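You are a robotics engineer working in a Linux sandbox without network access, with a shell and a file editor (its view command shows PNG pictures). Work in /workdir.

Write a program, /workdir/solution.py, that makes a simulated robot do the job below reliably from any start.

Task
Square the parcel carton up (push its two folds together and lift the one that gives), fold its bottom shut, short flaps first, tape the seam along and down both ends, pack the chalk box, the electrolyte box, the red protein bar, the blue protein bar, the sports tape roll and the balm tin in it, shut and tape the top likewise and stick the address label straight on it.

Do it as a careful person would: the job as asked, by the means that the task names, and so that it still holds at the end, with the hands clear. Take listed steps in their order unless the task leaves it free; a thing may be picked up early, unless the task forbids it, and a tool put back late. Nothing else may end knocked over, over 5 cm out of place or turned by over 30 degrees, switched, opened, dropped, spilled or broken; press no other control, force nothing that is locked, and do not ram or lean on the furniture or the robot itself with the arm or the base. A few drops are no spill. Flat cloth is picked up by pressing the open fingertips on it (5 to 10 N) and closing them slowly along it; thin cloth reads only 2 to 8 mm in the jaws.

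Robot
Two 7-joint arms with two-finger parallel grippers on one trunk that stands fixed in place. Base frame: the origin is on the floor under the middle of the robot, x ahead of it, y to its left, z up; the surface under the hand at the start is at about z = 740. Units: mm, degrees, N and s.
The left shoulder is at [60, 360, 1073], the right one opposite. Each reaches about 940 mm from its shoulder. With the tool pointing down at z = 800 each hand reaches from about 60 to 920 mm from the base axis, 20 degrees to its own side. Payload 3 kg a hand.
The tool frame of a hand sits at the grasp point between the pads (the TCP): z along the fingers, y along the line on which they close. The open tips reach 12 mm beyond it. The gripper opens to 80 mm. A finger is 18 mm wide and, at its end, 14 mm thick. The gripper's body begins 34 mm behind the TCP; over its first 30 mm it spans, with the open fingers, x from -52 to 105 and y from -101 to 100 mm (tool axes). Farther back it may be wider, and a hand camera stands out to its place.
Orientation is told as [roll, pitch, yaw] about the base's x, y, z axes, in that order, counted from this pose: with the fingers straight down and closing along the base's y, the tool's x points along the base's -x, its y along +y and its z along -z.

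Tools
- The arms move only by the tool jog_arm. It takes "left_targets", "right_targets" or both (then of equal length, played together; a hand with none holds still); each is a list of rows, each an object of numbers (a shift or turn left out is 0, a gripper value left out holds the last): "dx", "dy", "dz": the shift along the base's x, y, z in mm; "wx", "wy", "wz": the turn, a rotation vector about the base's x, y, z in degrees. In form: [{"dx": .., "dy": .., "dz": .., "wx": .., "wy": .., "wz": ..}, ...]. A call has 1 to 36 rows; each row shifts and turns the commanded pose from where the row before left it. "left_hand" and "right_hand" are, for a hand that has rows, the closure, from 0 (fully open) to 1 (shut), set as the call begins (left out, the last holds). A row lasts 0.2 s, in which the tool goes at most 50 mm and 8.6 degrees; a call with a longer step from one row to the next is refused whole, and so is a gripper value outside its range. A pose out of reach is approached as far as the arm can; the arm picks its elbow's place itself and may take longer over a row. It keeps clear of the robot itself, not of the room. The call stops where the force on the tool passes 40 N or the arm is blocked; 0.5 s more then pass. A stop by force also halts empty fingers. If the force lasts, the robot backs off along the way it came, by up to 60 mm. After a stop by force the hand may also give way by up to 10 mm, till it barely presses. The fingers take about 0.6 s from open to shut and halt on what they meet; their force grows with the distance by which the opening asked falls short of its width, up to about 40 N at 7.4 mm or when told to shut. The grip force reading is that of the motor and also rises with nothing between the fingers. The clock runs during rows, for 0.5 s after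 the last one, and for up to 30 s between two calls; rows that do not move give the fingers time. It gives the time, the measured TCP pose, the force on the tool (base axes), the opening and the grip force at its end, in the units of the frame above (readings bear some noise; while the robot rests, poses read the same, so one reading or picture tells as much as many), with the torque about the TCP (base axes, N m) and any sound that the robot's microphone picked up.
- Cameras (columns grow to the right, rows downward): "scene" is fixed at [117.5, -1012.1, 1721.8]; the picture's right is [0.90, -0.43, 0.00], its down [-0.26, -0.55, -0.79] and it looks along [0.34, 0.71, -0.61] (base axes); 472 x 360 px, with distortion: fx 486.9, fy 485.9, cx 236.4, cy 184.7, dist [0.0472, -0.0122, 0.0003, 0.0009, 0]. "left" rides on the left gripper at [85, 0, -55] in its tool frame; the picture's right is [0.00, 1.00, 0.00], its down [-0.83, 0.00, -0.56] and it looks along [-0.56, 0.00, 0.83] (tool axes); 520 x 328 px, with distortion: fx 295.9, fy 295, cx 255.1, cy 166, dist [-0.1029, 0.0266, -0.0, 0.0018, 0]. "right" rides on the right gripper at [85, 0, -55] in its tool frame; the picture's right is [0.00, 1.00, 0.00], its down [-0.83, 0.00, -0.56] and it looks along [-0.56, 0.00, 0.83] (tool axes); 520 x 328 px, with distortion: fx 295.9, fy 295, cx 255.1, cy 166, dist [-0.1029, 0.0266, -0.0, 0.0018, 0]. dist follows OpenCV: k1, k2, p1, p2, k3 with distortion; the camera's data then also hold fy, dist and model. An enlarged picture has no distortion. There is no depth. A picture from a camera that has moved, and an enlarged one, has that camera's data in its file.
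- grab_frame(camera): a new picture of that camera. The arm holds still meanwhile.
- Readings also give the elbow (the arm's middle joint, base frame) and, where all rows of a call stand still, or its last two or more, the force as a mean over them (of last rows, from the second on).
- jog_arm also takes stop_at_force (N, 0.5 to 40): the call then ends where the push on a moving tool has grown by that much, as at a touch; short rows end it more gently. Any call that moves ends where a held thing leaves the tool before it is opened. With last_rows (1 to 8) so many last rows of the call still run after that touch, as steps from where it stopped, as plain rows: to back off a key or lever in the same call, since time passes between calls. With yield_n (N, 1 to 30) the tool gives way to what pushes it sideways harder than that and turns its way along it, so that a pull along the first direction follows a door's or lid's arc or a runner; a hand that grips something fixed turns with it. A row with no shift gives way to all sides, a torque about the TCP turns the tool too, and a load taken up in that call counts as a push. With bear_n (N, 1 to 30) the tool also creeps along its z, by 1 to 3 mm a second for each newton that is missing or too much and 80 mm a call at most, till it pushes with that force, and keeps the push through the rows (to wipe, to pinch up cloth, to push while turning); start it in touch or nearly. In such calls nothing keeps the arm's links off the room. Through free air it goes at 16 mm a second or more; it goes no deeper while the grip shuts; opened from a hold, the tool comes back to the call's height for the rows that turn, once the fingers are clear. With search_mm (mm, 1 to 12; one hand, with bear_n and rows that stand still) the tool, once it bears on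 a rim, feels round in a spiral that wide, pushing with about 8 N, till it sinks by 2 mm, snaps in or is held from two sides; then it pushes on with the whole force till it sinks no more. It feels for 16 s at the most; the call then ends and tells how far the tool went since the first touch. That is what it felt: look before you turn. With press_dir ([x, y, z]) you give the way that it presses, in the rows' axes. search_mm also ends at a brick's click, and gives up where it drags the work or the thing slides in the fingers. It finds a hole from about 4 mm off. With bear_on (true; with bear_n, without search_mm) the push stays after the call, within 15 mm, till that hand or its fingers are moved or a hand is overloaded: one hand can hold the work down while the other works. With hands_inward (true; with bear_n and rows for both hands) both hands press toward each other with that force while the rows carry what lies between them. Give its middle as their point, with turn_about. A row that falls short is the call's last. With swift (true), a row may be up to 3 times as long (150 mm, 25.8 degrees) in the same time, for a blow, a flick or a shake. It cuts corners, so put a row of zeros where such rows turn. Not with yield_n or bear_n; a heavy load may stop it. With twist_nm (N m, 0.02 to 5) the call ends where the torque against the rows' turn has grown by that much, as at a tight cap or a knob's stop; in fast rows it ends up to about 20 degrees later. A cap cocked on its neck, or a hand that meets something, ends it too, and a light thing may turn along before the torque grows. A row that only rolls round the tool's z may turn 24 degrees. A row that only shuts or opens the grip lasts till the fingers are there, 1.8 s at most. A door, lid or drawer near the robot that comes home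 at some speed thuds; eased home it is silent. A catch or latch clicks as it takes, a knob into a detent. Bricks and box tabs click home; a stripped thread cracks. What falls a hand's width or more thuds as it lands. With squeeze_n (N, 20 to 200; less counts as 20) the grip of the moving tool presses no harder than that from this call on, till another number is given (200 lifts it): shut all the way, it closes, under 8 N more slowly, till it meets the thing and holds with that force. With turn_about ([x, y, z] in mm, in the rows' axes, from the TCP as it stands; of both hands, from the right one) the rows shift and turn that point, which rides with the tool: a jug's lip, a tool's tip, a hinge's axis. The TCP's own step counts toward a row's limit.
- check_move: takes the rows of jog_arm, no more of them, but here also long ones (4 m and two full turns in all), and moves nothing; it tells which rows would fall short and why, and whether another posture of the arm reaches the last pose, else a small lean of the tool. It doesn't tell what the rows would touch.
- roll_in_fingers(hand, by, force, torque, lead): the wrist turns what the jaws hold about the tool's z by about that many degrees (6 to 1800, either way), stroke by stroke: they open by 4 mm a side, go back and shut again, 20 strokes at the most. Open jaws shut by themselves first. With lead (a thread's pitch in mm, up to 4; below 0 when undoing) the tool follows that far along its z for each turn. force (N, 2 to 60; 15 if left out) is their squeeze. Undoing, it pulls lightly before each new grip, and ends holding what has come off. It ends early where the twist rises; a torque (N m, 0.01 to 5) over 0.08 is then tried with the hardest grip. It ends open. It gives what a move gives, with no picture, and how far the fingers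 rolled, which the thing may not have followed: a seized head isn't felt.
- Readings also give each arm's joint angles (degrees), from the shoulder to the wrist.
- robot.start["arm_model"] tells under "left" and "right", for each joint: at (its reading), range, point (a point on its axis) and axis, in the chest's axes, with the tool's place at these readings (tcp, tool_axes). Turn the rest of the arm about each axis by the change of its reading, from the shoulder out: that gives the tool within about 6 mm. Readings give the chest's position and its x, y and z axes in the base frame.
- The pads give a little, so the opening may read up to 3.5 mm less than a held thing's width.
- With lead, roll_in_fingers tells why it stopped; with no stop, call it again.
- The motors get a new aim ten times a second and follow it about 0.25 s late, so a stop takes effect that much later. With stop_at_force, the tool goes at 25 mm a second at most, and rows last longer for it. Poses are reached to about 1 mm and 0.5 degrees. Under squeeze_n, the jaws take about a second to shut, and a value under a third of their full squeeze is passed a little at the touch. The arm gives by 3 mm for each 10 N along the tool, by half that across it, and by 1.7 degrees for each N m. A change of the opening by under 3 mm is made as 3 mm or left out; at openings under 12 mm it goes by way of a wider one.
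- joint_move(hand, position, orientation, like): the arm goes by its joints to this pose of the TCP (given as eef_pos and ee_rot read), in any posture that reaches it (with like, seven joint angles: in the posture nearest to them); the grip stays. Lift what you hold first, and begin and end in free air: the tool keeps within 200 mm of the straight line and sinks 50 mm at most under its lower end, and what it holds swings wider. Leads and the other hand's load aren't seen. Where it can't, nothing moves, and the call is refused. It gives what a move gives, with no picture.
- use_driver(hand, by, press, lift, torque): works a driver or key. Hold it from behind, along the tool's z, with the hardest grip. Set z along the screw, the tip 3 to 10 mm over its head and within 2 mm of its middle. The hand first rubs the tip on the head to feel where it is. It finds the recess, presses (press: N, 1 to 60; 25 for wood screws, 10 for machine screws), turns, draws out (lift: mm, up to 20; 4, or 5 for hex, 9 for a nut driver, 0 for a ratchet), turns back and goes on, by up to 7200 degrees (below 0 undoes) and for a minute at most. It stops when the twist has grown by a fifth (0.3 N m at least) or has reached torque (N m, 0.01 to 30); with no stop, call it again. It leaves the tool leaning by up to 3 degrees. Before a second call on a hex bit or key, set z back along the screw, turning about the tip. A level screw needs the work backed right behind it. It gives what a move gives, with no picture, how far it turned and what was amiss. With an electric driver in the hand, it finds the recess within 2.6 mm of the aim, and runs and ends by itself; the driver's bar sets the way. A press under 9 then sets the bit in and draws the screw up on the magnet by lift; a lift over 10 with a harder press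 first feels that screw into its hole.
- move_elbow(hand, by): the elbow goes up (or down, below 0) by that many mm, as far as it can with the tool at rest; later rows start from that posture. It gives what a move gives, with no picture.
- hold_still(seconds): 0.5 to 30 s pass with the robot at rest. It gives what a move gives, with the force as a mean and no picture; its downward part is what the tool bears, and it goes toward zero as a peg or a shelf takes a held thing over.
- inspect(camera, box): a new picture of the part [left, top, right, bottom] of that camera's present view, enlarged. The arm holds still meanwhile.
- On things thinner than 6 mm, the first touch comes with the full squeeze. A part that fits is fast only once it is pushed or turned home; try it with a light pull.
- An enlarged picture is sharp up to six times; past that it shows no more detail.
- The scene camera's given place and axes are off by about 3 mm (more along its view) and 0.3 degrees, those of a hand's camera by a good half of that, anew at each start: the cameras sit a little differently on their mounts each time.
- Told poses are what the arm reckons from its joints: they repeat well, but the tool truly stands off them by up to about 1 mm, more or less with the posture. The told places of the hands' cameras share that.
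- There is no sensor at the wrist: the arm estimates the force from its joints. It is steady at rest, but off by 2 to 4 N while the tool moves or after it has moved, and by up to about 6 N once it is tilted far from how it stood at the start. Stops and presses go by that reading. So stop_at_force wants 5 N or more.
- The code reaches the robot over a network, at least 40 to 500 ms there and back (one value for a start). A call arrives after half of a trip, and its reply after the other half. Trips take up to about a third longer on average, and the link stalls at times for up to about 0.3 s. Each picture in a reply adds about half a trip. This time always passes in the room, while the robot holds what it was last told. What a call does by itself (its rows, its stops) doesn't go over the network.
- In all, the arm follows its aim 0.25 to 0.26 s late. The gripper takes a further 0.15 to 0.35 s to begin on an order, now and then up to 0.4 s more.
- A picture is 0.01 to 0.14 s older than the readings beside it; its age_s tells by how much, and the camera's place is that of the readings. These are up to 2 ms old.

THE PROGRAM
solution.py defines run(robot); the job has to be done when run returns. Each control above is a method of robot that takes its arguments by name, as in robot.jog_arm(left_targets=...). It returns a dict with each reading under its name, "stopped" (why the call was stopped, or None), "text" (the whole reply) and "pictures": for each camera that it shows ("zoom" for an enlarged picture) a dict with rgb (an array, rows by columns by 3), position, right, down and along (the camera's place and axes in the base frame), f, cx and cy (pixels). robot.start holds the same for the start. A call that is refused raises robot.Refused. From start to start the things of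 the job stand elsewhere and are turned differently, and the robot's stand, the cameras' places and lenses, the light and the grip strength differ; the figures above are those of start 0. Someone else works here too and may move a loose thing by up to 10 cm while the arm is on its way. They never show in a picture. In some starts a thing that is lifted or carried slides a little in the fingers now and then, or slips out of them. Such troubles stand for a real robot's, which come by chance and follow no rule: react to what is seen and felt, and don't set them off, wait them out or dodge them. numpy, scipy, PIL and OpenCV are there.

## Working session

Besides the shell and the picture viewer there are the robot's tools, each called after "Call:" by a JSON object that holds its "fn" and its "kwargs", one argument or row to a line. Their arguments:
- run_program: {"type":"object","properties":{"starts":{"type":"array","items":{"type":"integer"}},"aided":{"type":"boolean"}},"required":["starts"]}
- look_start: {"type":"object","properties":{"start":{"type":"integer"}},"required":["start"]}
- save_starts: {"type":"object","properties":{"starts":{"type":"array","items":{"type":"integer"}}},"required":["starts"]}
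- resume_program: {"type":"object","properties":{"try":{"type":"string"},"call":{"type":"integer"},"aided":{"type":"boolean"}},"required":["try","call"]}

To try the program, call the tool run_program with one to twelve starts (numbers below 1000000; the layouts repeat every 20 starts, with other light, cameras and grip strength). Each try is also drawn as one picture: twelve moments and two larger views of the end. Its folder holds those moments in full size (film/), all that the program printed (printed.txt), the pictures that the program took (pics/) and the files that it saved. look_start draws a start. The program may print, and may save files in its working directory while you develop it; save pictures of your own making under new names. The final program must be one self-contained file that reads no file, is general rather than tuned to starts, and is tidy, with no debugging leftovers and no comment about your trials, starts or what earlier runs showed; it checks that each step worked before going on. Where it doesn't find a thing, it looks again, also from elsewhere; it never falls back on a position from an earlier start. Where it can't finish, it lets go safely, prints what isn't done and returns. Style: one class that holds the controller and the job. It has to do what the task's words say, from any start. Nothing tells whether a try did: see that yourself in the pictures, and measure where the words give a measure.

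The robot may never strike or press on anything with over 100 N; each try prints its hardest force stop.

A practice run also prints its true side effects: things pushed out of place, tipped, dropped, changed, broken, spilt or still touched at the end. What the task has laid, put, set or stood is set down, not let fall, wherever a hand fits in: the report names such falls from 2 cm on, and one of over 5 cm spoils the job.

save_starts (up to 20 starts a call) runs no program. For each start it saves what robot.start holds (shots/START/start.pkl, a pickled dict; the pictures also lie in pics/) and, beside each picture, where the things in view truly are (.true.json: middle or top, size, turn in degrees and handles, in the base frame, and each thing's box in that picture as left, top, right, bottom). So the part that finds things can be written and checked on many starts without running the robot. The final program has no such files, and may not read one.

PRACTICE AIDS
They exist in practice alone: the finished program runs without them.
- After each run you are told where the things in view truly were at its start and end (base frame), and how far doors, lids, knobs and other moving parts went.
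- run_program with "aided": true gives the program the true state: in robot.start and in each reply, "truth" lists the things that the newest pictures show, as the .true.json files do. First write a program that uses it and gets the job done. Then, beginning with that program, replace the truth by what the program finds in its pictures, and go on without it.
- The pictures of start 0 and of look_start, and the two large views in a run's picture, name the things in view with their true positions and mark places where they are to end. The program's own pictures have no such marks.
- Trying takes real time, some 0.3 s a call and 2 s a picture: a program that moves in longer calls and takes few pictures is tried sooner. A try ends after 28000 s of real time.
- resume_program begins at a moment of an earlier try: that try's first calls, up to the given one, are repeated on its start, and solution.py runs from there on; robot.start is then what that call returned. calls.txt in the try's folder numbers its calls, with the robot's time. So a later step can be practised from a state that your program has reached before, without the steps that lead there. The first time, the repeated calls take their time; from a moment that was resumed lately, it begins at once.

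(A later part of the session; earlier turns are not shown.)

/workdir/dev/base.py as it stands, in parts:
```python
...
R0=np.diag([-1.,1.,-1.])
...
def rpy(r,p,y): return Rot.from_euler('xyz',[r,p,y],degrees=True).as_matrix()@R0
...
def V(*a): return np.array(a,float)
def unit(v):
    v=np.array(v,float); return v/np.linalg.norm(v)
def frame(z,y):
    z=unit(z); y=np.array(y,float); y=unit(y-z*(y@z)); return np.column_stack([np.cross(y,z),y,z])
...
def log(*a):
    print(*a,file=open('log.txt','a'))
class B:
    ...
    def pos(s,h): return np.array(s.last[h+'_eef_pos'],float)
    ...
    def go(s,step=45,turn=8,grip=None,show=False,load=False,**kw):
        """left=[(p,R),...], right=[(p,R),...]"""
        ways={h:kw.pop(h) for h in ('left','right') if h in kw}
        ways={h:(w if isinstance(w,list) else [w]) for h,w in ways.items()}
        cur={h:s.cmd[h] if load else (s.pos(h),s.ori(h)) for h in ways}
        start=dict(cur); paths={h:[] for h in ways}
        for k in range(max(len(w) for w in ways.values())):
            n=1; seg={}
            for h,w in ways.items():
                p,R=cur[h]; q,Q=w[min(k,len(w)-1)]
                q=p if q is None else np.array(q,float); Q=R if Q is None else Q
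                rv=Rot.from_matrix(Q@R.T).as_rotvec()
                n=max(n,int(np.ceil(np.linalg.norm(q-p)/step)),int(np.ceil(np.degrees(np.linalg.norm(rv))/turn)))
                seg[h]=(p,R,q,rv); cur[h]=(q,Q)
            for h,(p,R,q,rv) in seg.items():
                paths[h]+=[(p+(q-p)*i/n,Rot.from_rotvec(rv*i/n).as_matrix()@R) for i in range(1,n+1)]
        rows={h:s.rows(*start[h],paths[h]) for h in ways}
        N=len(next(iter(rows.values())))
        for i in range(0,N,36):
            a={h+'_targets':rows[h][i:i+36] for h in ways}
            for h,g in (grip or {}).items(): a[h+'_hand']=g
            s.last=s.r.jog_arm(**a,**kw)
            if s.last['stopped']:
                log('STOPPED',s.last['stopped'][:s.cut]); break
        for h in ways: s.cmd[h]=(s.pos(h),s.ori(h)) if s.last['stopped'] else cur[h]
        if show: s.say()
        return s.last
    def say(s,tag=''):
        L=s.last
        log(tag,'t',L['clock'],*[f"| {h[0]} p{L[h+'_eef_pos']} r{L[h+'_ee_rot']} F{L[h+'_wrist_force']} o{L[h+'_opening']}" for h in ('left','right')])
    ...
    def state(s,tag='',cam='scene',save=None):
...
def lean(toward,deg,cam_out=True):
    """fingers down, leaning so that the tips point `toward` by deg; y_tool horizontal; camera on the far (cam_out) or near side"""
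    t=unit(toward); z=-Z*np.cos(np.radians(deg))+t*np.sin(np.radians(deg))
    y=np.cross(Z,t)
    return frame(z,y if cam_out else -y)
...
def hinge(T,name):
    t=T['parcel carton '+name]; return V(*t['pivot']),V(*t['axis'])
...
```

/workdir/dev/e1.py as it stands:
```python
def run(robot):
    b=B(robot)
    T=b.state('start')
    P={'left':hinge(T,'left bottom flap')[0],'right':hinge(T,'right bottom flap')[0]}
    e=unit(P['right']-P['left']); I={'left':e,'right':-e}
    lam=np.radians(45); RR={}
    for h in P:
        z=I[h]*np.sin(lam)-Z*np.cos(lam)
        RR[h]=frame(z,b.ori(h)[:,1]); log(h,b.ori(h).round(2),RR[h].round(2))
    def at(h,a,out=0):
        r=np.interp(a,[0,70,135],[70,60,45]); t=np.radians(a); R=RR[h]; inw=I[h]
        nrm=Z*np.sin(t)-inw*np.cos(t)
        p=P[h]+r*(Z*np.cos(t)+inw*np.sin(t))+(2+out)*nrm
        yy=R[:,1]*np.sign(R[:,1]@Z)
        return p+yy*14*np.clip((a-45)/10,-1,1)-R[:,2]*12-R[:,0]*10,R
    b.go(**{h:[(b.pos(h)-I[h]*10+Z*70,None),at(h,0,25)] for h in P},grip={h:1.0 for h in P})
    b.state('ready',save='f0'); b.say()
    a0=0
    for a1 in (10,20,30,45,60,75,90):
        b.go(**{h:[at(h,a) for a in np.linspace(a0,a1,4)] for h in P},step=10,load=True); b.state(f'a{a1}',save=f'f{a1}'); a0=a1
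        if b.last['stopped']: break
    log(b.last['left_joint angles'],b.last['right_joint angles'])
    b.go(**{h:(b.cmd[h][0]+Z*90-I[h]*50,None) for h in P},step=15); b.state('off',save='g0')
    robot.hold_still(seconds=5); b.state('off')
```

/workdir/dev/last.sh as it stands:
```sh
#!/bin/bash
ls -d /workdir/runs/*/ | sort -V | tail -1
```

```bash
cd /workdir; sed -i "s/    b.state('ready',save='f0'); b.say()/    log(b.last['text']); b.state('ready',save='f0'); b.say(); return/" dev/e1.py; cat dev/base.py dev/e1.py > solution.py; tail -20 runs/026_start2/calls.txt
```

```text
29 50.0 s grab_frame
30 51.9 s jog_arm
31 52.0 s grab_frame
32 52.1 s grab_frame
33 53.8 s jog_arm
34 53.9 s grab_frame
35 55.0 s jog_arm
36 55.1 s grab_frame
37 56.6 s jog_arm
38 56.7 s grab_frame
39 58.2 s jog_arm
40 58.3 s grab_frame
41 59.8 s jog_arm
42 59.9 s grab_frame
43 61.1 s jog_arm
44 61.2 s grab_frame
45 62.3 s jog_arm
46 62.4 s grab_frame
47 68.1 s hold_still
48 68.2 s grab_frame
```

Call:
{"fn": "resume_program", "kwargs": {
  "try": "024_start2",
  "call": 31,
  "aided": true
}}

```text
start 2: the program ran to its end; ended at 54 s after 3 calls; force stops 0; side effects: none; picture: runs/027_start2/film.png
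truly, at the start (base frame, mm): parcel carton middle [638.0, 65.0, 742.0], turned -90.0 degrees; chalk box middle [781.0, 230.0, 757.0], turned -137.0 degrees; parcel carton inside top [593.0, 65.0, 828.0], turned -90.0 degrees; electrolyte box middle [664.0, 394.0, 753.0], turned -116.0 degrees; red protein bar middle [500.0, 233.0, 749.0], turned -135.0 degrees; blue protein bar middle [462.0, 345.0, 749.0], turned 85.0 degrees; sports tape roll middle [777.0, 352.0, 752.0], turned -139.0 degrees; balm tin middle [608.0, 276.0, 751.0], turned 174.0 degrees; address label middle [713.0, -465.0, 815.0], turned -90.0 degrees; red tape gun middle [637.0, -306.0, 769.0], turned 2.0 degrees; parcel carton back wall middle [638.0, -105.0, 752.0], turned to 178.0 degrees (shut 90.0, open 0.0); parcel carton back top flap middle [732.0, -105.0, 752.0], turned to 0.0 degrees (shut 90.0, open 0.0); parcel carton back bottom flap middle [544.0, -105.0, 752.0], turned to 0.0 degrees (shut 90.0, open 0.0); label feeder middle [739.0, -465.0, 777.0], turned -90.0 degrees; parcel carton front top flap middle [732.0, 65.0, 742.0], turned to 0.0 degrees (shut 90.0, open 0.0); parcel carton front bottom flap middle [544.0, 65.0, 742.0], turned to 0.0 degrees (shut 90.0, open 0.0)
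truly, at the end (base frame, mm): parcel carton middle [518.0, 4.0, 876.0], turned -87.0 degrees; chalk box middle [781.0, 231.0, 757.0], turned -138.0 degrees; parcel carton inside top [605.0, 8.0, 921.0], turned -87.0 degrees; electrolyte box middle [664.0, 394.0, 753.0], turned -116.0 degrees; red protein bar middle [500.0, 233.0, 749.0], turned -135.0 degrees; blue protein bar middle [462.0, 345.0, 749.0], turned 85.0 degrees; sports tape roll middle [777.0, 352.0, 752.0], turned -139.0 degrees; balm tin middle [608.0, 276.0, 751.0], turned 174.0 degrees; parcel carton left bottom flap middle [599.0, 111.0, 966.0], turned to 0.0 degrees (shut 90.0, open 0.0); parcel carton right bottom flap middle [609.0, -132.0, 966.0], turned to 0.0 degrees (shut 90.0, open 0.0); parcel carton left wall middle [599.0, 111.0, 876.0], turned to 77.3 degrees (shut 90.0, open 0.0); parcel carton right wall middle [609.0, -132.0, 876.0], turned to 77.3 degrees (shut 90.0, open 0.0); parcel carton left top flap middle [599.0, 111.0, 787.0], turned to 0.0 degrees (shut 90.0, open 0.0); parcel carton right top flap middle [609.0, -132.0, 787.0], turned to 0.0 degrees (shut 90.0, open 0.0); parcel carton back bottom flap middle [689.0, -25.0, 970.0], turned to 0.0 degrees (shut 90.0, open 0.0); parcel carton back wall middle [689.0, -25.0, 876.0], turned to 102.7 degrees (shut 90.0, open 0.0)
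truly, parts that move: parcel carton back wall turns from 90 (shut) to 0 (open) degrees: 178 at the start, 102.7 to 178 on the way, 102.7 at the end; parcel carton back top flap turns from 90 (shut) to 0 (open) degrees: 0 at the start, 0 to 0 on the way, 0 at the end; parcel carton back bottom flap turns from 90 (shut) to 0 (open) degrees: 0 at the start, 0 to 0 on the way, 0 at the end; parcel carton front top flap turns from 90 (shut) to 0 (open) degrees: 0 at the start, 0 to 0 on the way, 0 at the end; parcel carton front bottom flap turns from 90 (shut) to 0 (open) degrees: 0 at the start, 0 to 0 on the way, 0 at the end; parcel carton left wall turns from 90 (shut) to 0 (open) degrees: 77.3 at the start, 77.3 to 77.3 on the way, 77.3 at the end; parcel carton right wall turns from 90 (shut) to 0 (open) degrees: 77.3 at the start, 77.3 to 77.3 on the way, 77.3 at the end; parcel carton right bottom flap turns from 90 (shut) to 0 (open) degrees: 0 at the start, 0 to 0 on the way, 0 at the end
```

```bash
cd /workdir; cut -c1-900 $(dev/last.sh)/log.txt | tail -22
```

```text
left_wrist_force: [-2.4, -1.8, 2.5]
left_ft_torque: [0.37, 0.15, 0.04]
left_opening: 0.0
left_grasp_force: 16.3
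left_joint angles: [16.5, 41.0, -20.0, 104.3, 90.0, 104.9, 118.9]
left_elbow: [323.1, 311.9, 1261.1]
left hand out of reach, approached as far as the arm can: row 2 (row 2: joint 7 at its end (1 is at the shoulder); short by 18.0 mm and 0.0 degrees)
right_eef_pos: [634.1, -191.2, 930.8]
right_ee_rot: [-88.9, 5.9, -170.1]
right_wrist_force: [0.0, 0.2, -3.2]
right_ft_torque: [0.1, -0.02, -0.11]
right_opening: 0.0
right_grasp_force: 18.0
right_joint angles: [18.0, 43.0, -26.7, 103.5, 90.1, 110.4, 118.8]
right_elbow: [328.1, -312.3, 1254.2]
right hand out of reach, approached as far as the arm can: row 2 (row 2: joint 7 at its end (1 is at the shoulder); short by 18.0 mm and 0.0 degrees)
left joints allow a turn about the tool's z of: [320.0, 0.0]
right joints allow a turn about the tool's z of: [0.0, -320.0]
chest position: [0.1, -0.1, 1073.0]
chest axes: [[1.0, 0.0, 0.0], [0.0, 1.0, 0.0], [0.0, 0.0, 1.0]]
ready c [518.0, 4.0, 876.0] -87.0 90 kw=102.7 lw=77.3 rw=77.3 FL [-2, -2, 2] FR [0, 0, -3]
 t 53.8 | l p[633.2, 153.3, 931.9] r[89.0, 6.4, 170.1] F[-2.4, -1.8, 2.5] o0.0 | r p[634.1, -191.2, 930.8] r[-88.9, 5.9, -170.1] F[0.0, 0.2, -3.2] o0.0
```

```bash
cd /workdir
python3 - <<'E'
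s=open('/workdir/dev/base.py').read()
s=s.replace("""            if s.last['stopped']:
                log('STOPPED',s.last['stopped'][:s.cut]); break
        for h in ways""","""            for ln in s.last['text'].split('\\n'):
                if 'out of reach' in ln: log('REACH',ln[:s.cut]); s.last['stopped']=s.last['stopped'] or 'reach'
            if s.last['stopped']:
                log('STOPPED',s.last['stopped'][:s.cut]); break
        for h in ways""")
open('/workdir/dev/base.py','w').write(s)
E
cat > dev/e1.py <<'E'
def run(robot):
    b=B(robot)
    T=b.state('start')
    P={'left':hinge(T,'left bottom flap')[0],'right':hinge(T,'right bottom flap')[0]}
    e=unit(P['right']-P['left']); I={'left':e,'right':-e}; n=np.cross(Z,e)
    lam=np.radians(45); RR={}
    for h in P:
        z=I[h]*np.sin(lam)-Z*np.cos(lam)
        RR[h]=frame(z,np.cross(z,-n))
    def at(h,a,out=0):
        r=np.interp(a,[0,70,135],[70,60,45]); t=np.radians(a); R=RR[h]; inw=I[h]
        nrm=Z*np.sin(t)-inw*np.cos(t)
        p=P[h]+r*(Z*np.cos(t)+inw*np.sin(t))+(2+out)*nrm
        yy=R[:,1]*np.sign(R[:,1]@Z)
        return p+yy*14*np.clip((a-45)/10,-1,1)-R[:,2]*12-R[:,0]*10,R
    b.go(**{h:[(b.pos(h)-I[h]*30+Z*70,lean(I[h],70,False)),(at(h,0,60)[0],RR[h]),at(h,0,25)] for h in P},grip={h:1.0 for h in P})
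    b.state('ready',save='f0'); b.say()
    a0=0
    for a1 in (10,20,30,45,60,75,90):
        b.go(**{h:[at(h,a) for a in np.linspace(a0,a1,4)] for h in P},step=10,load=True); b.state(f'a{a1}',save=f'f{a1}'); a0=a1
        if b.last['stopped']: break
    log(b.last['left_joint angles'],b.last['right_joint angles'])
    b.go(**{h:(b.cmd[h][0]+Z*90-I[h]*50,None) for h in P},step=15); b.state('off',save='g0')
    robot.hold_still(seconds=5); b.state('off')
E
cat dev/base.py dev/e1.py > solution.py
```

```text
(no output)
```

Call:
{"fn": "resume_program", "kwargs": {
  "try": "024_start2",
  "call": 31,
  "aided": true
}}

```text
start 2: the program ran to its end; ended at 79 s after 21 calls; force stops 0; side effects: none; picture: runs/028_start2/film.png
truly, at the start (base frame, mm): parcel carton middle [638.0, 65.0, 742.0], turned -90.0 degrees; chalk box middle [781.0, 230.0, 757.0], turned -137.0 degrees; parcel carton inside top [593.0, 65.0, 828.0], turned -90.0 degrees; electrolyte box middle [664.0, 394.0, 753.0], turned -116.0 degrees; red protein bar middle [500.0, 233.0, 749.0], turned -135.0 degrees; blue protein bar middle [462.0, 345.0, 749.0], turned 85.0 degrees; sports tape roll middle [777.0, 352.0, 752.0], turned -139.0 degrees; balm tin middle [608.0, 276.0, 751.0], turned 174.0 degrees; address label middle [713.0, -465.0, 815.0], turned -90.0 degrees; red tape gun middle [637.0, -306.0, 769.0], turned 2.0 degrees; parcel carton back wall middle [638.0, -105.0, 752.0], turned to 178.0 degrees (shut 90.0, open 0.0); parcel carton back top flap middle [732.0, -105.0, 752.0], turned to 0.0 degrees (shut 90.0, open 0.0); parcel carton back bottom flap middle [544.0, -105.0, 752.0], turned to 0.0 degrees (shut 90.0, open 0.0); label feeder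 middle [739.0, -465.0, 777.0], turned -90.0 degrees; parcel carton front top flap middle [732.0, 65.0, 742.0], turned to 0.0 degrees (shut 90.0, open 0.0); parcel carton front bottom flap middle [544.0, 65.0, 742.0], turned to 0.0 degrees (shut 90.0, open 0.0)
truly, at the end (base frame, mm): parcel carton middle [511.0, -2.0, 876.0], turned -86.0 degrees; chalk box middle [781.0, 231.0, 757.0], turned -138.0 degrees; parcel carton inside top [598.0, 4.0, 921.0], turned -86.0 degrees; red protein bar middle [500.0, 233.0, 749.0], turned -135.0 degrees; blue protein bar middle [462.0, 345.0, 749.0], turned 85.0 degrees; sports tape roll middle [777.0, 352.0, 752.0], turned -139.0 degrees; balm tin middle [608.0, 276.0, 751.0], turned 174.0 degrees; address label middle [713.0, -465.0, 815.0], turned -90.0 degrees; parcel carton left bottom flap middle [590.0, 91.0, 954.0], turned to 43.9 degrees (shut 90.0, open 0.0); parcel carton right bottom flap middle [606.0, -91.0, 952.0], turned to 47.4 degrees (shut 90.0, open 0.0); parcel carton back bottom flap middle [686.0, 0.0, 970.0], turned to -1.3 degrees (shut 90.0, open 0.0); parcel carton right wall middle [607.0, -123.0, 876.0], turned to 86.4 degrees (shut 90.0, open 0.0); parcel carton left wall middle [590.0, 121.0, 876.0], turned to 86.4 degrees (shut 90.0, open 0.0); parcel carton front bottom flap middle [510.0, -2.0, 970.0], turned to -1.4 degrees (shut 90.0, open 0.0); parcel carton back wall middle [685.0, 0.0, 876.0], turned to 93.6 degrees (shut 90.0, open 0.0); parcel carton right top flap middle [607.0, -123.0, 787.0], turned to 0.0 degrees (shut 90.0, open 0.0)
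truly, parts that move: parcel carton back wall turns from 90 (shut) to 0 (open) degrees: 178 at the start, 90.8 to 178 on the way, 93.6 at the end; parcel carton back top flap turns from 90 (shut) to 0 (open) degrees: 0 at the start, 0 to 0 on the way, 0 at the end; parcel carton back bottom flap turns from 90 (shut) to 0 (open) degrees: 0 at the start, -3 to 0 on the way, -1.3 at the end; parcel carton front top flap turns from 90 (shut) to 0 (open) degrees: 0 at the start, 0 to 0 on the way, 0 at the end; parcel carton front bottom flap turns from 90 (shut) to 0 (open) degrees: 0 at the start, -10.2 to 0 on the way, -1.4 at the end; parcel carton left wall turns from 90 (shut) to 0 (open) degrees: 77.3 at the start, 77.3 to 89.2 on the way, 86.4 at the end; parcel carton right wall turns from 90 (shut) to 0 (open) degrees: 77.3 at the start, 77.3 to 89.2 on the way, 86.4 at the end; parcel carton right bottom flap turns from 90 (shut) to 0 (open) degrees: 0 at the start, 0 to 94.3 on the way, 47.4 at the end
```

```bash
cd /workdir; cut -c1-300 $(dev/last.sh)/log.txt | tail -22
```

```text
start c [518.0, 4.0, 876.0] -87.0 90 kw=102.7 lw=77.3 rw=77.3 FL [-2, -5, 1] FR [0, 3, 15]
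ready c [518.0, 4.0, 876.0] -87.0 90 kw=102.7 lw=77.3 rw=77.3 FL [-3, -3, 1] FR [-2, -2, -2]
 t 58.3 | l p[607.9, 157.6, 991.3] r[-44.7, 0.2, 2.4] F[-2.8, -2.9, 1.3] o0.0 | r p[619.8, -179.2, 985.0] r[42.4, 1.0, 2.1] F[-1.7, -2.1, -2.0] o0.0
a10 c [519.0, 7.0, 876.0] -88.0 90 kw=102.1 lbf=9.2 lw=77.9 rbf=8.6 rw=77.9 FL [-3, 3, 1] FR [0, -5, 0]
a20 c [519.0, 6.0, 876.0] -89.0 90 fbf=-1.3 kbf=-1.1 kw=100.8 lbf=18.6 lw=79.2 rbf=17.7 rw=79.2 FL [-3, 4, 5] FR [1, -6, 3]
a30 c [519.0, 5.0, 876.0] -90.0 90 fbf=-2.8 kbf=-3.0 kw=99.7 lbf=28.1 lw=80.3 rbf=28.9 rw=80.3 FL [-4, 2, 7] FR [1, -4, 8]
a45 c [517.0, -9.0, 876.0] -87.0 90 fbf=-1.3 kbf=-1.3 kw=90.9 lbf=45.8 lw=89.2 rbf=43.6 rw=89.1 FL [-3, 5, 1] FR [1, -8, -1]
a60 c [516.0, -2.0, 876.0] -86.0 90 fbf=-3.1 kbf=-1.3 kw=91.3 lbf=63.0 lw=88.7 rbf=53.2 rw=88.7 FL [-4, 5, 5] FR [0, -6, 4]
a75 c [515.0, -2.0, 876.0] -86.0 90 fbf=-7.5 kbf=-1.3 kw=91.4 lbf=76.1 lw=88.6 rbf=72.5 rw=88.6 FL [-2, -2, 5] FR [-1, -1, 10]
a90 c [514.0, -2.0, 876.0] -86.0 90 fbf=-10.2 kbf=-1.3 kw=91.7 lbf=87.6 lw=88.3 rbf=94.3 rw=88.3 FL [-4, -3, 6] FR [2, 4, 7]
[27.6, 19.6, -5.9, 117.1, 68.7, 45.8, -27.3] [45.3, 23.6, -28.9, 114.4, 69.0, 57.5, -29.3]
off c [511.0, -2.0, 876.0] -86.0 90 fbf=-1.4 kbf=-1.3 kw=93.6 lbf=43.9 lw=86.4 rbf=47.4 rw=86.4 FL [-2, 0, 0] FR [0, 0, -2]
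off c [511.0, -2.0, 876.0] -86.0 90 fbf=-1.4 kbf=-1.3 kw=93.6 lbf=43.9 lw=86.4 rbf=47.4 rw=86.4 FL [-2, 0, 0] FR [0, 0, -2]
```

```bash
cd /workdir
cat >> dev/base.py <<'E'
def shorts(b,T,end='bottom',amax=135):
    P=[hinge(T,f'{s} {end} flap')[0] for s in('left','right')]; P.sort(key=lambda p:-p[1]); P=dict(zip(('left','right'),P))
    e=unit(P['right']-P['left']); I={'left':e,'right':-e}; n=np.cross(Z,e)
    RR={}
    for h in P:
        z=I[h]*np.sin(np.radians(42))-Z*np.cos(np.radians(42)); RR[h]=frame(z,np.cross(z,-n))
    def at(h,a,out=0):
        r=np.interp(a,[0,70,135],[70,58,42]); t=np.radians(a); R=RR[h]; inw=I[h]
        p=P[h]+r*(Z*np.cos(t)+inw*np.sin(t))+(2+out)*(Z*np.sin(t)-inw*np.cos(t))
        yy=R[:,1]*np.sign(R[:,1]@Z)
        return p+yy*14*np.clip((a-45)/10,-1,1)-R[:,2]*12-R[:,0]*22,R
    b.go(**{h:[(b.pos(h)-I[h]*30+Z*70,lean(I[h],70,False)),(at(h,0,60)[0],RR[h]),at(h,0,25)] for h in P},grip={h:1.0 for h in P})
    a0=0
    for a1 in (45,90,110,125,amax):
        b.go(**{h:[at(h,a) for a in np.linspace(a0,a1,6)[1:]] for h in P},step=15,load=True); b.state(f'a{a1}',save=f'f{a1}'); a0=a1
        if b.last['stopped']: break
    b.go(**{h:(b.cmd[h][0]+Z*130-I[h]*70,None) for h in P},step=25); return b.state('off',save='g0')
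def longs(b,T,end='bottom',lam=30):
    P=[hinge(T,f'{s} {end} flap')[0] for s in('front','back')]; P.sort(key=lambda p:-p[0]); P=dict(zip(('left','right'),P))
    ax=hinge(T,f'front {end} flap')[1]; n=unit(np.cross(ax,Z)); n*=np.sign(n[0]); I={'left':-n,'right':n}
    def at(h,a,out=0):
        r=np.interp(a,[0,90],[70,60]); t=np.radians(a); inw=I[h]; R=lean(inw,lam,True)
        p=P[h]+r*(Z*np.cos(t)+inw*np.sin(t))+(2+out)*(Z*np.sin(t)-inw*np.cos(t))
        return p+R[:,0]*9*np.clip((90-lam-a)/10,-1,1)-R[:,2]*12,R
    b.go(left=[(b.pos('left')+V(0,80,80),R0),(V(650,230,1130),rpy(0,0,-90)),(at('left',0,25)[0]+Z*70,at('left',0)[1])],right=[(b.pos('right')+V(0,-80,80),R0),(V(480,-230,1130),R0),(at('right',0,25)[0]+Z*70,at('right',0)[1])],grip={h:0.0 for h in P})
    b.go(**{h:at(h,0,15) for h in P}); b.state('ready',save='l0'); log(b.last['left_joint angles'],b.last['right_joint angles'])
    a0=0
    for a1 in (10,20,30,45,60,75,85,92):
        b.go(**{h:[at(h,a) for a in np.linspace(a0,a1,4)[1:]] for h in P},step=15,load=True); b.state(f'b{a1}',save=f'l{a1}'); a0=a1
        if b.last['stopped']: break
    return I
E
cat > dev/e1.py <<'E'
def run(robot):
    b=B(robot)
    T=shorts(b,b.state('start'))
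    I=longs(b,T)
    b.go(**{h:(b.cmd[h][0]+Z*100-I[h]*30,None) for h in I},step=25); b.state('off',save='g1')
E
cat dev/base.py dev/e1.py > solution.py
```

```text
(no output)
```

Call:
{"fn": "resume_program", "kwargs": {
  "try": "024_start2",
  "call": 31,
  "aided": true
}}

```text
start 2: the program ran to its end; ended at 79 s after 21 calls; force stops 0; side effects: none; picture: runs/029_start2/film.png
truly, at the start (base frame, mm): parcel carton middle [638.0, 65.0, 742.0], turned -90.0 degrees; chalk box middle [781.0, 230.0, 757.0], turned -137.0 degrees; parcel carton inside top [593.0, 65.0, 828.0], turned -90.0 degrees; electrolyte box middle [664.0, 394.0, 753.0], turned -116.0 degrees; red protein bar middle [500.0, 233.0, 749.0], turned -135.0 degrees; blue protein bar middle [462.0, 345.0, 749.0], turned 85.0 degrees; sports tape roll middle [777.0, 352.0, 752.0], turned -139.0 degrees; balm tin middle [608.0, 276.0, 751.0], turned 174.0 degrees; address label middle [713.0, -465.0, 815.0], turned -90.0 degrees; red tape gun middle [637.0, -306.0, 769.0], turned 2.0 degrees; parcel carton back wall middle [638.0, -105.0, 752.0], turned to 178.0 degrees (shut 90.0, open 0.0); parcel carton back top flap middle [732.0, -105.0, 752.0], turned to 0.0 degrees (shut 90.0, open 0.0); parcel carton back bottom flap middle [544.0, -105.0, 752.0], turned to 0.0 degrees (shut 90.0, open 0.0); label feeder middle [739.0, -465.0, 777.0], turned -90.0 degrees; parcel carton front top flap middle [732.0, 65.0, 742.0], turned to 0.0 degrees (shut 90.0, open 0.0); parcel carton front bottom flap middle [544.0, 65.0, 742.0], turned to 0.0 degrees (shut 90.0, open 0.0)
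truly, at the end (base frame, mm): parcel carton middle [516.0, -23.0, 876.0], turned -87.0 degrees; chalk box middle [781.0, 231.0, 757.0], turned -138.0 degrees; parcel carton inside top [602.0, -18.0, 921.0], turned -87.0 degrees; electrolyte box middle [664.0, 394.0, 753.0], turned -116.0 degrees; red protein bar middle [500.0, 233.0, 749.0], turned -135.0 degrees; blue protein bar middle [462.0, 345.0, 749.0], turned 85.0 degrees; sports tape roll middle [777.0, 352.0, 752.0], turned -139.0 degrees; balm tin middle [608.0, 276.0, 751.0], turned 174.0 degrees; address label middle [713.0, -465.0, 815.0], turned -90.0 degrees; parcel carton front bottom flap middle [515.0, -23.0, 970.0], turned to -1.4 degrees (shut 90.0, open 0.0); parcel carton back bottom flap middle [691.0, -20.0, 970.0], turned to -1.3 degrees (shut 90.0, open 0.0); parcel carton left bottom flap middle [597.0, 61.0, 940.0], turned to 66.6 degrees (shut 90.0, open 0.0); parcel carton right bottom flap middle [609.0, -101.0, 934.0], turned to 75.2 degrees (shut 90.0, open 0.0); parcel carton back wall middle [690.0, -20.0, 876.0], turned to 92.3 degrees (shut 90.0, open 0.0); parcel carton left wall middle [596.0, 100.0, 876.0], turned to 87.7 degrees (shut 90.0, open 0.0); parcel carton right wall middle [609.0, -143.0, 876.0], turned to 87.7 degrees (shut 90.0, open 0.0)
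truly, parts that move: parcel carton back wall turns from 90 (shut) to 0 (open) degrees: 178 at the start, 90.8 to 178 on the way, 92.3 at the end; parcel carton back top flap turns from 90 (shut) to 0 (open) degrees: 0 at the start, -0.6 to 0 on the way, -0.3 at the end; parcel carton back bottom flap turns from 90 (shut) to 0 (open) degrees: 0 at the start, -1.4 to 0 on the way, -1.3 at the end; parcel carton front top flap turns from 90 (shut) to 0 (open) degrees: 0 at the start, 0 to 0.8 on the way, 0.8 at the end; parcel carton front bottom flap turns from 90 (shut) to 0 (open) degrees: 0 at the start, -2.6 to 0 on the way, -1.4 at the end; parcel carton left wall turns from 90 (shut) to 0 (open) degrees: 77.3 at the start, 77.3 to 89.2 on the way, 87.7 at the end; parcel carton right wall turns from 90 (shut) to 0 (open) degrees: 77.3 at the start, 77.3 to 89.2 on the way, 87.7 at the end; parcel carton right bottom flap turns from 90 (shut) to 0 (open) degrees: 0 at the start, 0 to 140.2 on the way, 75.2 at the end
```

```bash
cd /workdir; cut -c1-300 $(dev/last.sh)/log.txt | tail -22
```

```text
start c [518.0, 4.0, 876.0] -87.0 90 kw=102.7 lw=77.3 rw=77.3 FL [-2, -5, 1] FR [0, 3, 15]
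a45 c [516.0, -8.0, 876.0] -87.0 90 fbf=-1.4 kbf=-1.4 kw=90.8 lbf=48.2 lw=89.2 rbf=42.9 rw=89.2 FL [-3, 4, 2] FR [0, -7, -2]
a90 c [515.0, -8.0, 876.0] -87.0 90 fbf=-2.2 kbf=-1.4 ktf=-0.6 kw=90.8 lbf=88.1 lw=89.2 rbf=94.5 rw=89.2 FL [-2, -4, 4] FR [-1, 3, 6]
a110 c [516.0, -8.0, 876.0] -87.0 90 fbf=-2.4 kbf=-1.4 kw=90.9 lbf=103.0 lw=89.0 rbf=117.4 rw=89.1 FL [-3, -6, 8] FR [2, 7, 5]
a125 c [516.0, -10.0, 876.0] -87.0 90 fbf=-2.6 kbf=-1.4 kw=91.6 lbf=117.1 lw=88.4 rbf=124.1 rw=88.4 FL [-3, -6, 6] FR [0, 12, 15]
a135 c [515.0, -11.0, 876.0] -87.0 90 fbf=-2.3 kbf=-1.4 kw=91.8 lbf=121.0 lw=88.2 rbf=140.2 rw=88.2 FL [-1, -15, 10] FR [-2, 20, 20]
off c [516.0, -23.0, 876.0] -87.0 90 fbf=-1.4 kbf=-1.3 ktf=-0.3 kw=92.3 lbf=66.6 lw=87.7 rbf=75.2 rw=87.7 FL [-2, -2, 0] FR [0, 0, -1]
REACH left hand out of reach, approached as far as the arm can: row 27 (row 27: the arm is stretched; short by 23.0 mm and 8.0 degrees)
STOPPED reach
REACH left hand out of reach, approached as far as the arm can: row 1 (row 1: the arm is stretched; short by 28.0 mm and 7.0 degrees)
STOPPED reach
ready c [516.0, -23.0, 876.0] -87.0 90 fbf=-1.4 ftf=0.8 kbf=-1.3 kw=92.3 lbf=66.6 lw=87.7 rbf=75.2 rw=87.7 FL [0, 0, -1] FR [1, -1, 1]
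[19.5, 55.0, 2.7, 29.6, 12.0, 111.8, -123.6] [54.3, -13.7, -16.4, 140.0, -29.8, 36.7, 57.0]
REACH left hand out of reach, approached as far as the arm can: row 1 (row 1: the arm is stretched; short by 11.0 mm and 3.0 degrees)
STOPPED reach
b10 c [516.0, -23.0, 876.0] -87.0 90 fbf=-1.4 ftf=0.8 kbf=-1.3 kw=92.3 lbf=66.6 lw=87.7 rbf=75.2 rw=87.7 FL [-1, 0, 0] FR [0, -1, 0]
REACH left hand out of reach, approached as far as the arm can: row 1 (row 1: the arm is stretched; short by 20.0 mm and 0.0 degrees)
STOPPED reach
off c [516.0, -23.0, 876.0] -87.0 90 fbf=-1.4 ftf=0.8 kbf=-1.3 kw=92.3 lbf=66.6 lw=87.7 rbf=75.2 rw=87.7 FL [-1, 0, 0] FR [1, -1, 0]
```

```bash
cd /workdir
tail -22 runs/029_start2/calls.txt | tr '\n' ';'
python3 - <<'E'
s=open('/workdir/dev/base.py').read()
s=s.replace("def longs(b,T,end='bottom',lam=30):","def longs(b,T,end='bottom',lams={'left':8,'right':38}):")
s=s.replace("inw=I[h]; R=lean(inw,lam,True)","inw=I[h]; lam=lams[h]; R=lean(inw,lam,True)")
open('/workdir/dev/base.py','w').write(s)
E
cat > dev/e1.py <<'E'
def run(robot):
    b=B(robot)
    T=b.state('start')
    I=longs(b,T)
    b.go(**{h:(b.cmd[h][0]+Z*100-I[h]*10,None) for h in I},step=25); b.state('off',save='g1')
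E
cat dev/base.py dev/e1.py > solution.py
```

```text
31 52.0 s grab_frame;32 52.1 s grab_frame;33 57.6 s jog_arm;34 59.8 s jog_arm;35 59.9 s grab_frame;36 61.6 s jog_arm;37 61.7 s grab_frame;38 63.4 s jog_arm;39 63.5 s grab_frame;40 65.2 s jog_arm;41 65.3 s grab_frame;42 67.0 s jog_arm;43 67.1 s grab_frame;44 69.0 s jog_arm;45 69.1 s grab_frame;46 75.6 s jog_arm;47 76.5 s jog_arm;48 76.6 s grab_frame;49 77.6 s jog_arm;50 77.7 s grab_frame;51 78.6 s jog_arm;52 78.7 s grab_frame;
```

Call:
{"fn": "resume_program", "kwargs": {
  "try": "029_start2",
  "call": 45,
  "aided": true
}}

```text
start 2: the program ran to its end; ended at 83 s after 10 calls; force stops 1, the hardest at 43 N; side effects: none; picture: runs/030_start2/film.png
truly, at the start (base frame, mm): parcel carton middle [638.0, 65.0, 742.0], turned -90.0 degrees; chalk box middle [781.0, 230.0, 757.0], turned -137.0 degrees; parcel carton inside top [593.0, 65.0, 828.0], turned -90.0 degrees; electrolyte box middle [664.0, 394.0, 753.0], turned -116.0 degrees; red protein bar middle [500.0, 233.0, 749.0], turned -135.0 degrees; blue protein bar middle [462.0, 345.0, 749.0], turned 85.0 degrees; sports tape roll middle [777.0, 352.0, 752.0], turned -139.0 degrees; balm tin middle [608.0, 276.0, 751.0], turned 174.0 degrees; address label middle [713.0, -465.0, 815.0], turned -90.0 degrees; red tape gun middle [637.0, -306.0, 769.0], turned 2.0 degrees; parcel carton back wall middle [638.0, -105.0, 752.0], turned to 178.0 degrees (shut 90.0, open 0.0); parcel carton back top flap middle [732.0, -105.0, 752.0], turned to 0.0 degrees (shut 90.0, open 0.0); parcel carton back bottom flap middle [544.0, -105.0, 752.0], turned to 0.0 degrees (shut 90.0, open 0.0); label feeder middle [739.0, -465.0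, 777.0], turned -90.0 degrees; parcel carton front top flap middle [732.0, 65.0, 742.0], turned to 0.0 degrees (shut 90.0, open 0.0); parcel carton front bottom flap middle [544.0, 65.0, 742.0], turned to 0.0 degrees (shut 90.0, open 0.0)
truly, at the end (base frame, mm): chalk box middle [781.0, 231.0, 757.0], turned -138.0 degrees; parcel carton inside top [606.0, -22.0, 921.0], turned -87.0 degrees; electrolyte box middle [664.0, 394.0, 753.0], turned -116.0 degrees; sports tape roll middle [777.0, 352.0, 752.0], turned -139.0 degrees; balm tin middle [608.0, 276.0, 751.0], turned 174.0 degrees; address label middle [713.0, -465.0, 815.0], turned -90.0 degrees; parcel carton front bottom flap middle [521.0, -27.0, 970.0], turned to 1.3 degrees (shut 90.0, open 0.0); parcel carton back bottom flap middle [693.0, -22.0, 970.0], turned to 0.7 degrees (shut 90.0, open 0.0); parcel carton left bottom flap middle [600.0, 58.0, 940.0], turned to 66.6 degrees (shut 90.0, open 0.0); parcel carton right bottom flap middle [612.0, -104.0, 934.0], turned to 75.1 degrees (shut 90.0, open 0.0); parcel carton back wall middle [693.0, -22.0, 876.0], turned to 91.9 degrees (shut 90.0, open 0.0); parcel carton left wall middle [599.0, 97.0, 876.0], turned to 88.1 degrees (shut 90.0, open 0.0); parcel carton back top flap middle [693.0, -22.0, 783.0], turned to 0.7 degrees (shut 90.0, open 0.0); parcel carton left top flap middle [599.0, 97.0, 787.0], turned to 0.0 degrees (shut 90.0, open 0.0); leaflet middle [1007.0, -25.0, 873.0], turned -90.0 degrees
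truly, parts that move: parcel carton back wall turns from 90 (shut) to 0 (open) degrees: 178 at the start, 90.3 to 178 on the way, 91.9 at the end; parcel carton back top flap turns from 90 (shut) to 0 (open) degrees: 0 at the start, -0.3 to 0.7 on the way, 0.7 at the end; parcel carton back bottom flap turns from 90 (shut) to 0 (open) degrees: 0 at the start, -1.4 to 6.8 on the way, 0.7 at the end; parcel carton front top flap turns from 90 (shut) to 0 (open) degrees: 0 at the start, 0 to 0.8 on the way, 0.8 at the end; parcel carton front bottom flap turns from 90 (shut) to 0 (open) degrees: 0 at the start, -2.6 to 5.5 on the way, 1.3 at the end; parcel carton left wall turns from 90 (shut) to 0 (open) degrees: 77.3 at the start, 77.3 to 89.7 on the way, 88.1 at the end; parcel carton right wall turns from 90 (shut) to 0 (open) degrees: 77.3 at the start, 77.3 to 89.7 on the way, 88.1 at the end; parcel carton right bottom flap turns from 90 (shut) to 0 (open) degrees: 0 at the start, 0 to 140.2 on the way, 75.1 at the end
```

```bash
cd /workdir; cut -c1-300 $(dev/last.sh)/log.txt | tail -22
```

```text
start c [516.0, -23.0, 876.0] -87.0 90 fbf=-1.4 kbf=-1.3 ktf=-0.3 kw=92.3 lbf=66.6 lw=87.7 rbf=75.2 rw=87.7 FL [-3, -2, 0] FR [0, 0, -1]
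REACH left hand out of reach, approached as far as the arm can: row 29 (row 29: the arm is stretched; short by 25.0 mm and 8.0 degrees)
STOPPED reach
ready c [516.0, -23.0, 876.0] -87.0 90 fbf=-1.4 ftf=0.8 kbf=-1.3 ktf=-0.3 kw=92.3 lbf=66.6 lw=87.7 rbf=75.2 rw=87.7 FL [0, -1, 0] FR [2, 0, 1]
[26.6, 53.9, 4.9, 44.0, 0.2, 89.0, -147.6] [44.5, -2.7, -6.2, 139.9, -65.5, 23.4, 92.8]
b10 c [517.0, -27.0, 876.0] -87.0 90 fbf=5.5 kbf=6.6 kw=90.3 lbf=66.8 lw=89.7 rbf=75.2 rw=89.7 FL [12, 0, 1] FR [-13, -2, 2]
STOPPED stopped in row 3 (right hand): the force on the tool passed its limit at 43 N (the readings are from after the stop); the commanded pose is now the measured one
b20 c [518.0, -29.0, 876.0] -87.0 90 fbf=5.0 kbf=6.8 ktf=0.7 kw=90.5 lbf=66.9 lw=89.5 rbf=75.2 rw=89.5 FL [4, 1, -1] FR [-3, -2, 1]
off c None None None fbf=1.3 kbf=0.7 ktf=0.7 kw=91.9 lbf=66.6 lw=88.1 rbf=75.1 rw=88.1 FL [0, 1, -1] FR [1, 0, -2]
```

```bash
cd /workdir
cat >> dev/base.py <<'E'
def push_long(P,inw,lam,a,out=0,r1=60):
    r=np.interp(a,[0,90],[68,r1]); t=np.radians(a); R=lean(inw,abs(lam),True) if lam>=0 else lean(inw,-lam,False)
    p=P+r*(Z*np.cos(t)+inw*np.sin(t))+(2+out)*(Z*np.sin(t)-inw*np.cos(t))
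    xx=R[:,0]*np.sign(-R[:,0]@inw)
    return p+xx*9*np.clip((90-abs(lam)-a)/10,-1,1)-R[:,2]*12,R
def longs2(b,T,end='bottom'):
    P=[hinge(T,f'{s} {end} flap')[0] for s in('front','back')]; P.sort(key=lambda p:p[0])
    ax=hinge(T,f'front {end} flap')[1]; n=unit(np.cross(ax,Z)); n*=np.sign(n[0]); c=(P[0]+P[1])/2
    Rh=lean(-n,20,False); hold=lambda h:(c+n*3+Z*(h-2+3+11.3),Rh)
    b.go(left=[(b.pos('left')+V(0,20,60),R0),hold(130)],right=[(b.pos('right')+V(-30,-80,60),R0),(V(430,-230,1080),R0)],grip={'left':0.0,'right':0.0})
    b.go(left=hold(40)); b.go(left=hold(-2),step=8); b.state('held',save='l0'); b.say()
    b.go(right=[(push_long(P[0],n,45,0,50)[0]+V(0,-100,0),lean(n,45)),push_long(P[0],n,45,0,15)])
    log(b.last['left_joint angles'],b.last['right_joint angles'])
    def arc(h,P,n,lam,al,**kw):
        for a0,a1 in zip(al,al[1:]):
            b.go(**{h:[push_long(P,n,lam,a,**kw) for a in np.linspace(a0,a1,4)[1:]]},step=15,load=True); b.state(f'{h} b{a1}',save=f'l{h[0]}{a1}')
            if b.last['stopped']: raise SystemExit
    arc('right',P[0],n,45,(0,10,20,35,50))
    b.go(left=[(hold(60)[0]+n*10,Rh),(hold(130)[0]+n*40,Rh)]); b.state('left off')
    arc('right',P[0],n,45,(50,70,90),r1=50)
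    T=b.state('x'); P1=max([hinge(T,f'{s} {end} flap')[0] for s in('front','back') if f'parcel carton {s} {end} flap' in T],key=lambda p:p[0])
    if P1[0]<c[0]: P1=P[1]
    p,R=push_long(P1,-n,-0.01,0,15)
    b.go(left=[(p+Z*60,R),(p,R)])
    arc('left',P1,-n,-0.01,(0,20,45,70,90),r1=45)
    b.go(left=(b.pos('left')+V(10,0,130),None),right=(b.pos('right')+V(-50,0,110),None),step=25); b.state('off',save='l9')
E
cat > dev/e1.py <<'E'
def run(robot):
    b=B(robot)
    T=b.state('start')
    longs2(b,T)
E
cat dev/base.py dev/e1.py > solution.py
```

```text
(no output)
```

Call:
{"fn": "resume_program", "kwargs": {
  "try": "029_start2",
  "call": 45,
  "aided": true
}}

```text
start 2: the program ran to its end; ended at 89 s after 20 calls; force stops 2, the hardest at 56 N; side effects: starter left bottom is still touched; starter right bottom is still touched; picture: runs/031_start2/film.png
truly, at the start (base frame, mm): parcel carton middle [638.0, 65.0, 742.0], turned -90.0 degrees; chalk box middle [781.0, 230.0, 757.0], turned -137.0 degrees; parcel carton inside top [593.0, 65.0, 828.0], turned -90.0 degrees; electrolyte box middle [664.0, 394.0, 753.0], turned -116.0 degrees; red protein bar middle [500.0, 233.0, 749.0], turned -135.0 degrees; blue protein bar middle [462.0, 345.0, 749.0], turned 85.0 degrees; sports tape roll middle [777.0, 352.0, 752.0], turned -139.0 degrees; balm tin middle [608.0, 276.0, 751.0], turned 174.0 degrees; address label middle [713.0, -465.0, 815.0], turned -90.0 degrees; red tape gun middle [637.0, -306.0, 769.0], turned 2.0 degrees; parcel carton back wall middle [638.0, -105.0, 752.0], turned to 178.0 degrees (shut 90.0, open 0.0); parcel carton back top flap middle [732.0, -105.0, 752.0], turned to 0.0 degrees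 (shut 90.0, open 0.0); parcel carton back bottom flap middle [544.0, -105.0, 752.0], turned to 0.0 degrees (shut 90.0, open 0.0); label feeder middle [739.0, -465.0, 777.0], turned -90.0 degrees; parcel carton front top flap middle [732.0, 65.0, 742.0], turned to 0.0 degrees (shut 90.0, open 0.0); parcel carton front bottom flap middle [544.0, 65.0, 742.0], turned to 0.0 degrees (shut 90.0, open 0.0)
truly, at the end (base frame, mm): parcel carton middle [568.0, -10.0, 876.0], turned -87.0 degrees; chalk box middle [781.0, 231.0, 757.0], turned -138.0 degrees; electrolyte box middle [664.0, 394.0, 753.0], turned -116.0 degrees; sports tape roll middle [777.0, 352.0, 752.0], turned -139.0 degrees; balm tin middle [608.0, 276.0, 751.0], turned 174.0 degrees; address label middle [713.0, -465.0, 815.0], turned -90.0 degrees; parcel carton front bottom flap middle [569.0, -10.0, 970.0], turned to 1.3 degrees (shut 90.0, open 0.0); parcel carton left bottom flap middle [650.0, 70.0, 918.0], turned to 96.4 degrees (shut 90.0, open 0.0); parcel carton right bottom flap middle [660.0, -88.0, 917.0], turned to 98.4 degrees (shut 90.0, open 0.0); parcel carton back bottom flap middle [743.0, -8.0, 970.0], turned to -1.3 degrees (shut 90.0, open 0.0); parcel carton back wall middle [742.0, -8.0, 876.0], turned to 92.3 degrees (shut 90.0, open 0.0); parcel carton left wall middle [649.0, 113.0, 876.0], turned to 87.7 degrees (shut 90.0, open 0.0); parcel carton right wall middle [661.0, -131.0, 876.0], turned to 87.7 degrees (shut 90.0, open 0.0); parcel carton left top flap middle [649.0, 113.0, 787.0], turned to 0.0 degrees (shut 90.0, open 0.0); red tape gun middle [650.0, -347.0, 769.0], turned 2.0 degrees; leaflet middle [1007.0, -25.0, 873.0], turned -90.0 degrees
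truly, parts that move: parcel carton back wall turns from 90 (shut) to 0 (open) degrees: 178 at the start, 92.2 to 178 on the way, 92.3 at the end; parcel carton back top flap turns from 90 (shut) to 0 (open) degrees: 0 at the start, -0.3 to 0 on the way, -0.1 at the end; parcel carton back bottom flap turns from 90 (shut) to 0 (open) degrees: 0 at the start, -1.3 to 0 on the way, -1.3 at the end; parcel carton front top flap turns from 90 (shut) to 0 (open) degrees: 0 at the start, 0 to 0.8 on the way, 0.6 at the end; parcel carton front bottom flap turns from 90 (shut) to 0 (open) degrees: 0 at the start, -1.4 to 11.8 on the way, 1.3 at the end; parcel carton right bottom flap turns from 90 (shut) to 0 (open) degrees: 75.2 at the start, 75.2 to 98.9 on the way, 98.4 at the end; parcel carton left bottom flap turns from 90 (shut) to 0 (open) degrees: 66.6 at the start, 66.6 to 96.6 on the way, 96.4 at the end; parcel carton right wall turns from 90 (shut) to 0 (open) degrees: 87.7 at the start, 87.7 to 87.8 on the way, 87.7 at the end
```

```bash
cd /workdir; cut -c1-300 $(dev/last.sh)/log.txt | tail -22
```

```text
start c [516.0, -23.0, 876.0] -87.0 90 fbf=-1.4 kbf=-1.3 kw=92.3 lbf=66.6 lw=87.7 rbf=75.2 rw=87.7 FL [-3, -2, 0] FR [0, 0, -1]
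held c [516.0, -22.0, 876.0] -87.0 90 fbf=-1.4 ftf=0.7 kbf=-1.3 kw=92.2 lbf=91.3 lw=87.8 rbf=91.4 rw=87.8 FL [0, 1, 3] FR [2, 0, -1]
 t 75.4 | l p[606.2, -21.9, 937.9] r[0.0, 19.9, 2.9] F[-0.4, 1.2, 3.2] o79.8 | r p[430.1, -229.9, 1079.9] r[0.1, 0.1, 0.1] F[1.8, -0.1, -1.0] o80.0
[35.5, 38.9, -5.0, 79.4, 14.4, 79.0, 29.2] [26.5, -2.1, 12.3, 139.7, -82.5, 24.3, 109.3]
right b10 c [518.0, -22.0, 877.0] -87.0 90 fbf=7.0 kbf=-1.3 kw=92.3 lbf=91.4 lw=87.7 rbf=91.6 rw=87.7 FL [2, 1, 2] FR [-4, 1, 0]
right b20 c [524.0, -22.0, 880.0] -87.0 91 fbf=10.1 kbf=-1.3 kw=92.3 lbf=92.1 lw=87.7 rbf=92.4 rw=87.7 FL [4, 1, 3] FR [-6, 0, 2]
right b35 c [545.0, -20.0, 876.0] -87.0 90 fbf=8.1 kbf=-1.3 kw=92.3 lbf=91.1 lw=87.7 rbf=91.4 rw=87.7 FL [4, 0, 3] FR [-5, 0, 2]
right b50 c [553.0, -16.0, 876.0] -86.0 90 fbf=11.8 kbf=-1.3 kw=92.3 lbf=92.1 lw=87.7 rbf=92.6 rw=87.7 FL [27, 0, -4] FR [-28, -1, 9]
STOPPED stopped in row 2 (left hand): the force on the tool passed its limit at 56 N (the readings are from after the stop) (hand on the other arm); the commanded pose is now the measured one
left off c [566.0, -13.0, 876.0] -87.0 90 fbf=1.3 kbf=-1.3 kw=92.2 lbf=85.1 lw=87.8 rbf=85.4 rw=87.8 FL [-3, 0, 0] FR [1, 0, 0]
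right b70 c [568.0, -11.0, 876.0] -87.0 90 fbf=1.3 kbf=-1.3 kw=92.3 lbf=91.0 lw=87.7 rbf=92.1 rw=87.7 FL [9, 0, -17] FR [-9, 0, 21]
STOPPED stopped in row 3 (right hand): the force on the tool passed its limit at 41 N (the readings are from after the stop) (hand on the other arm); the commanded pose is now the measured one
right b90 c [568.0, -10.0, 876.0] -87.0 90 fbf=1.3 kbf=-1.3 kw=92.3 lbf=96.3 lw=87.7 rbf=98.2 rw=87.7 FL [1, 0, 0] FR [0, 0, 2]
```

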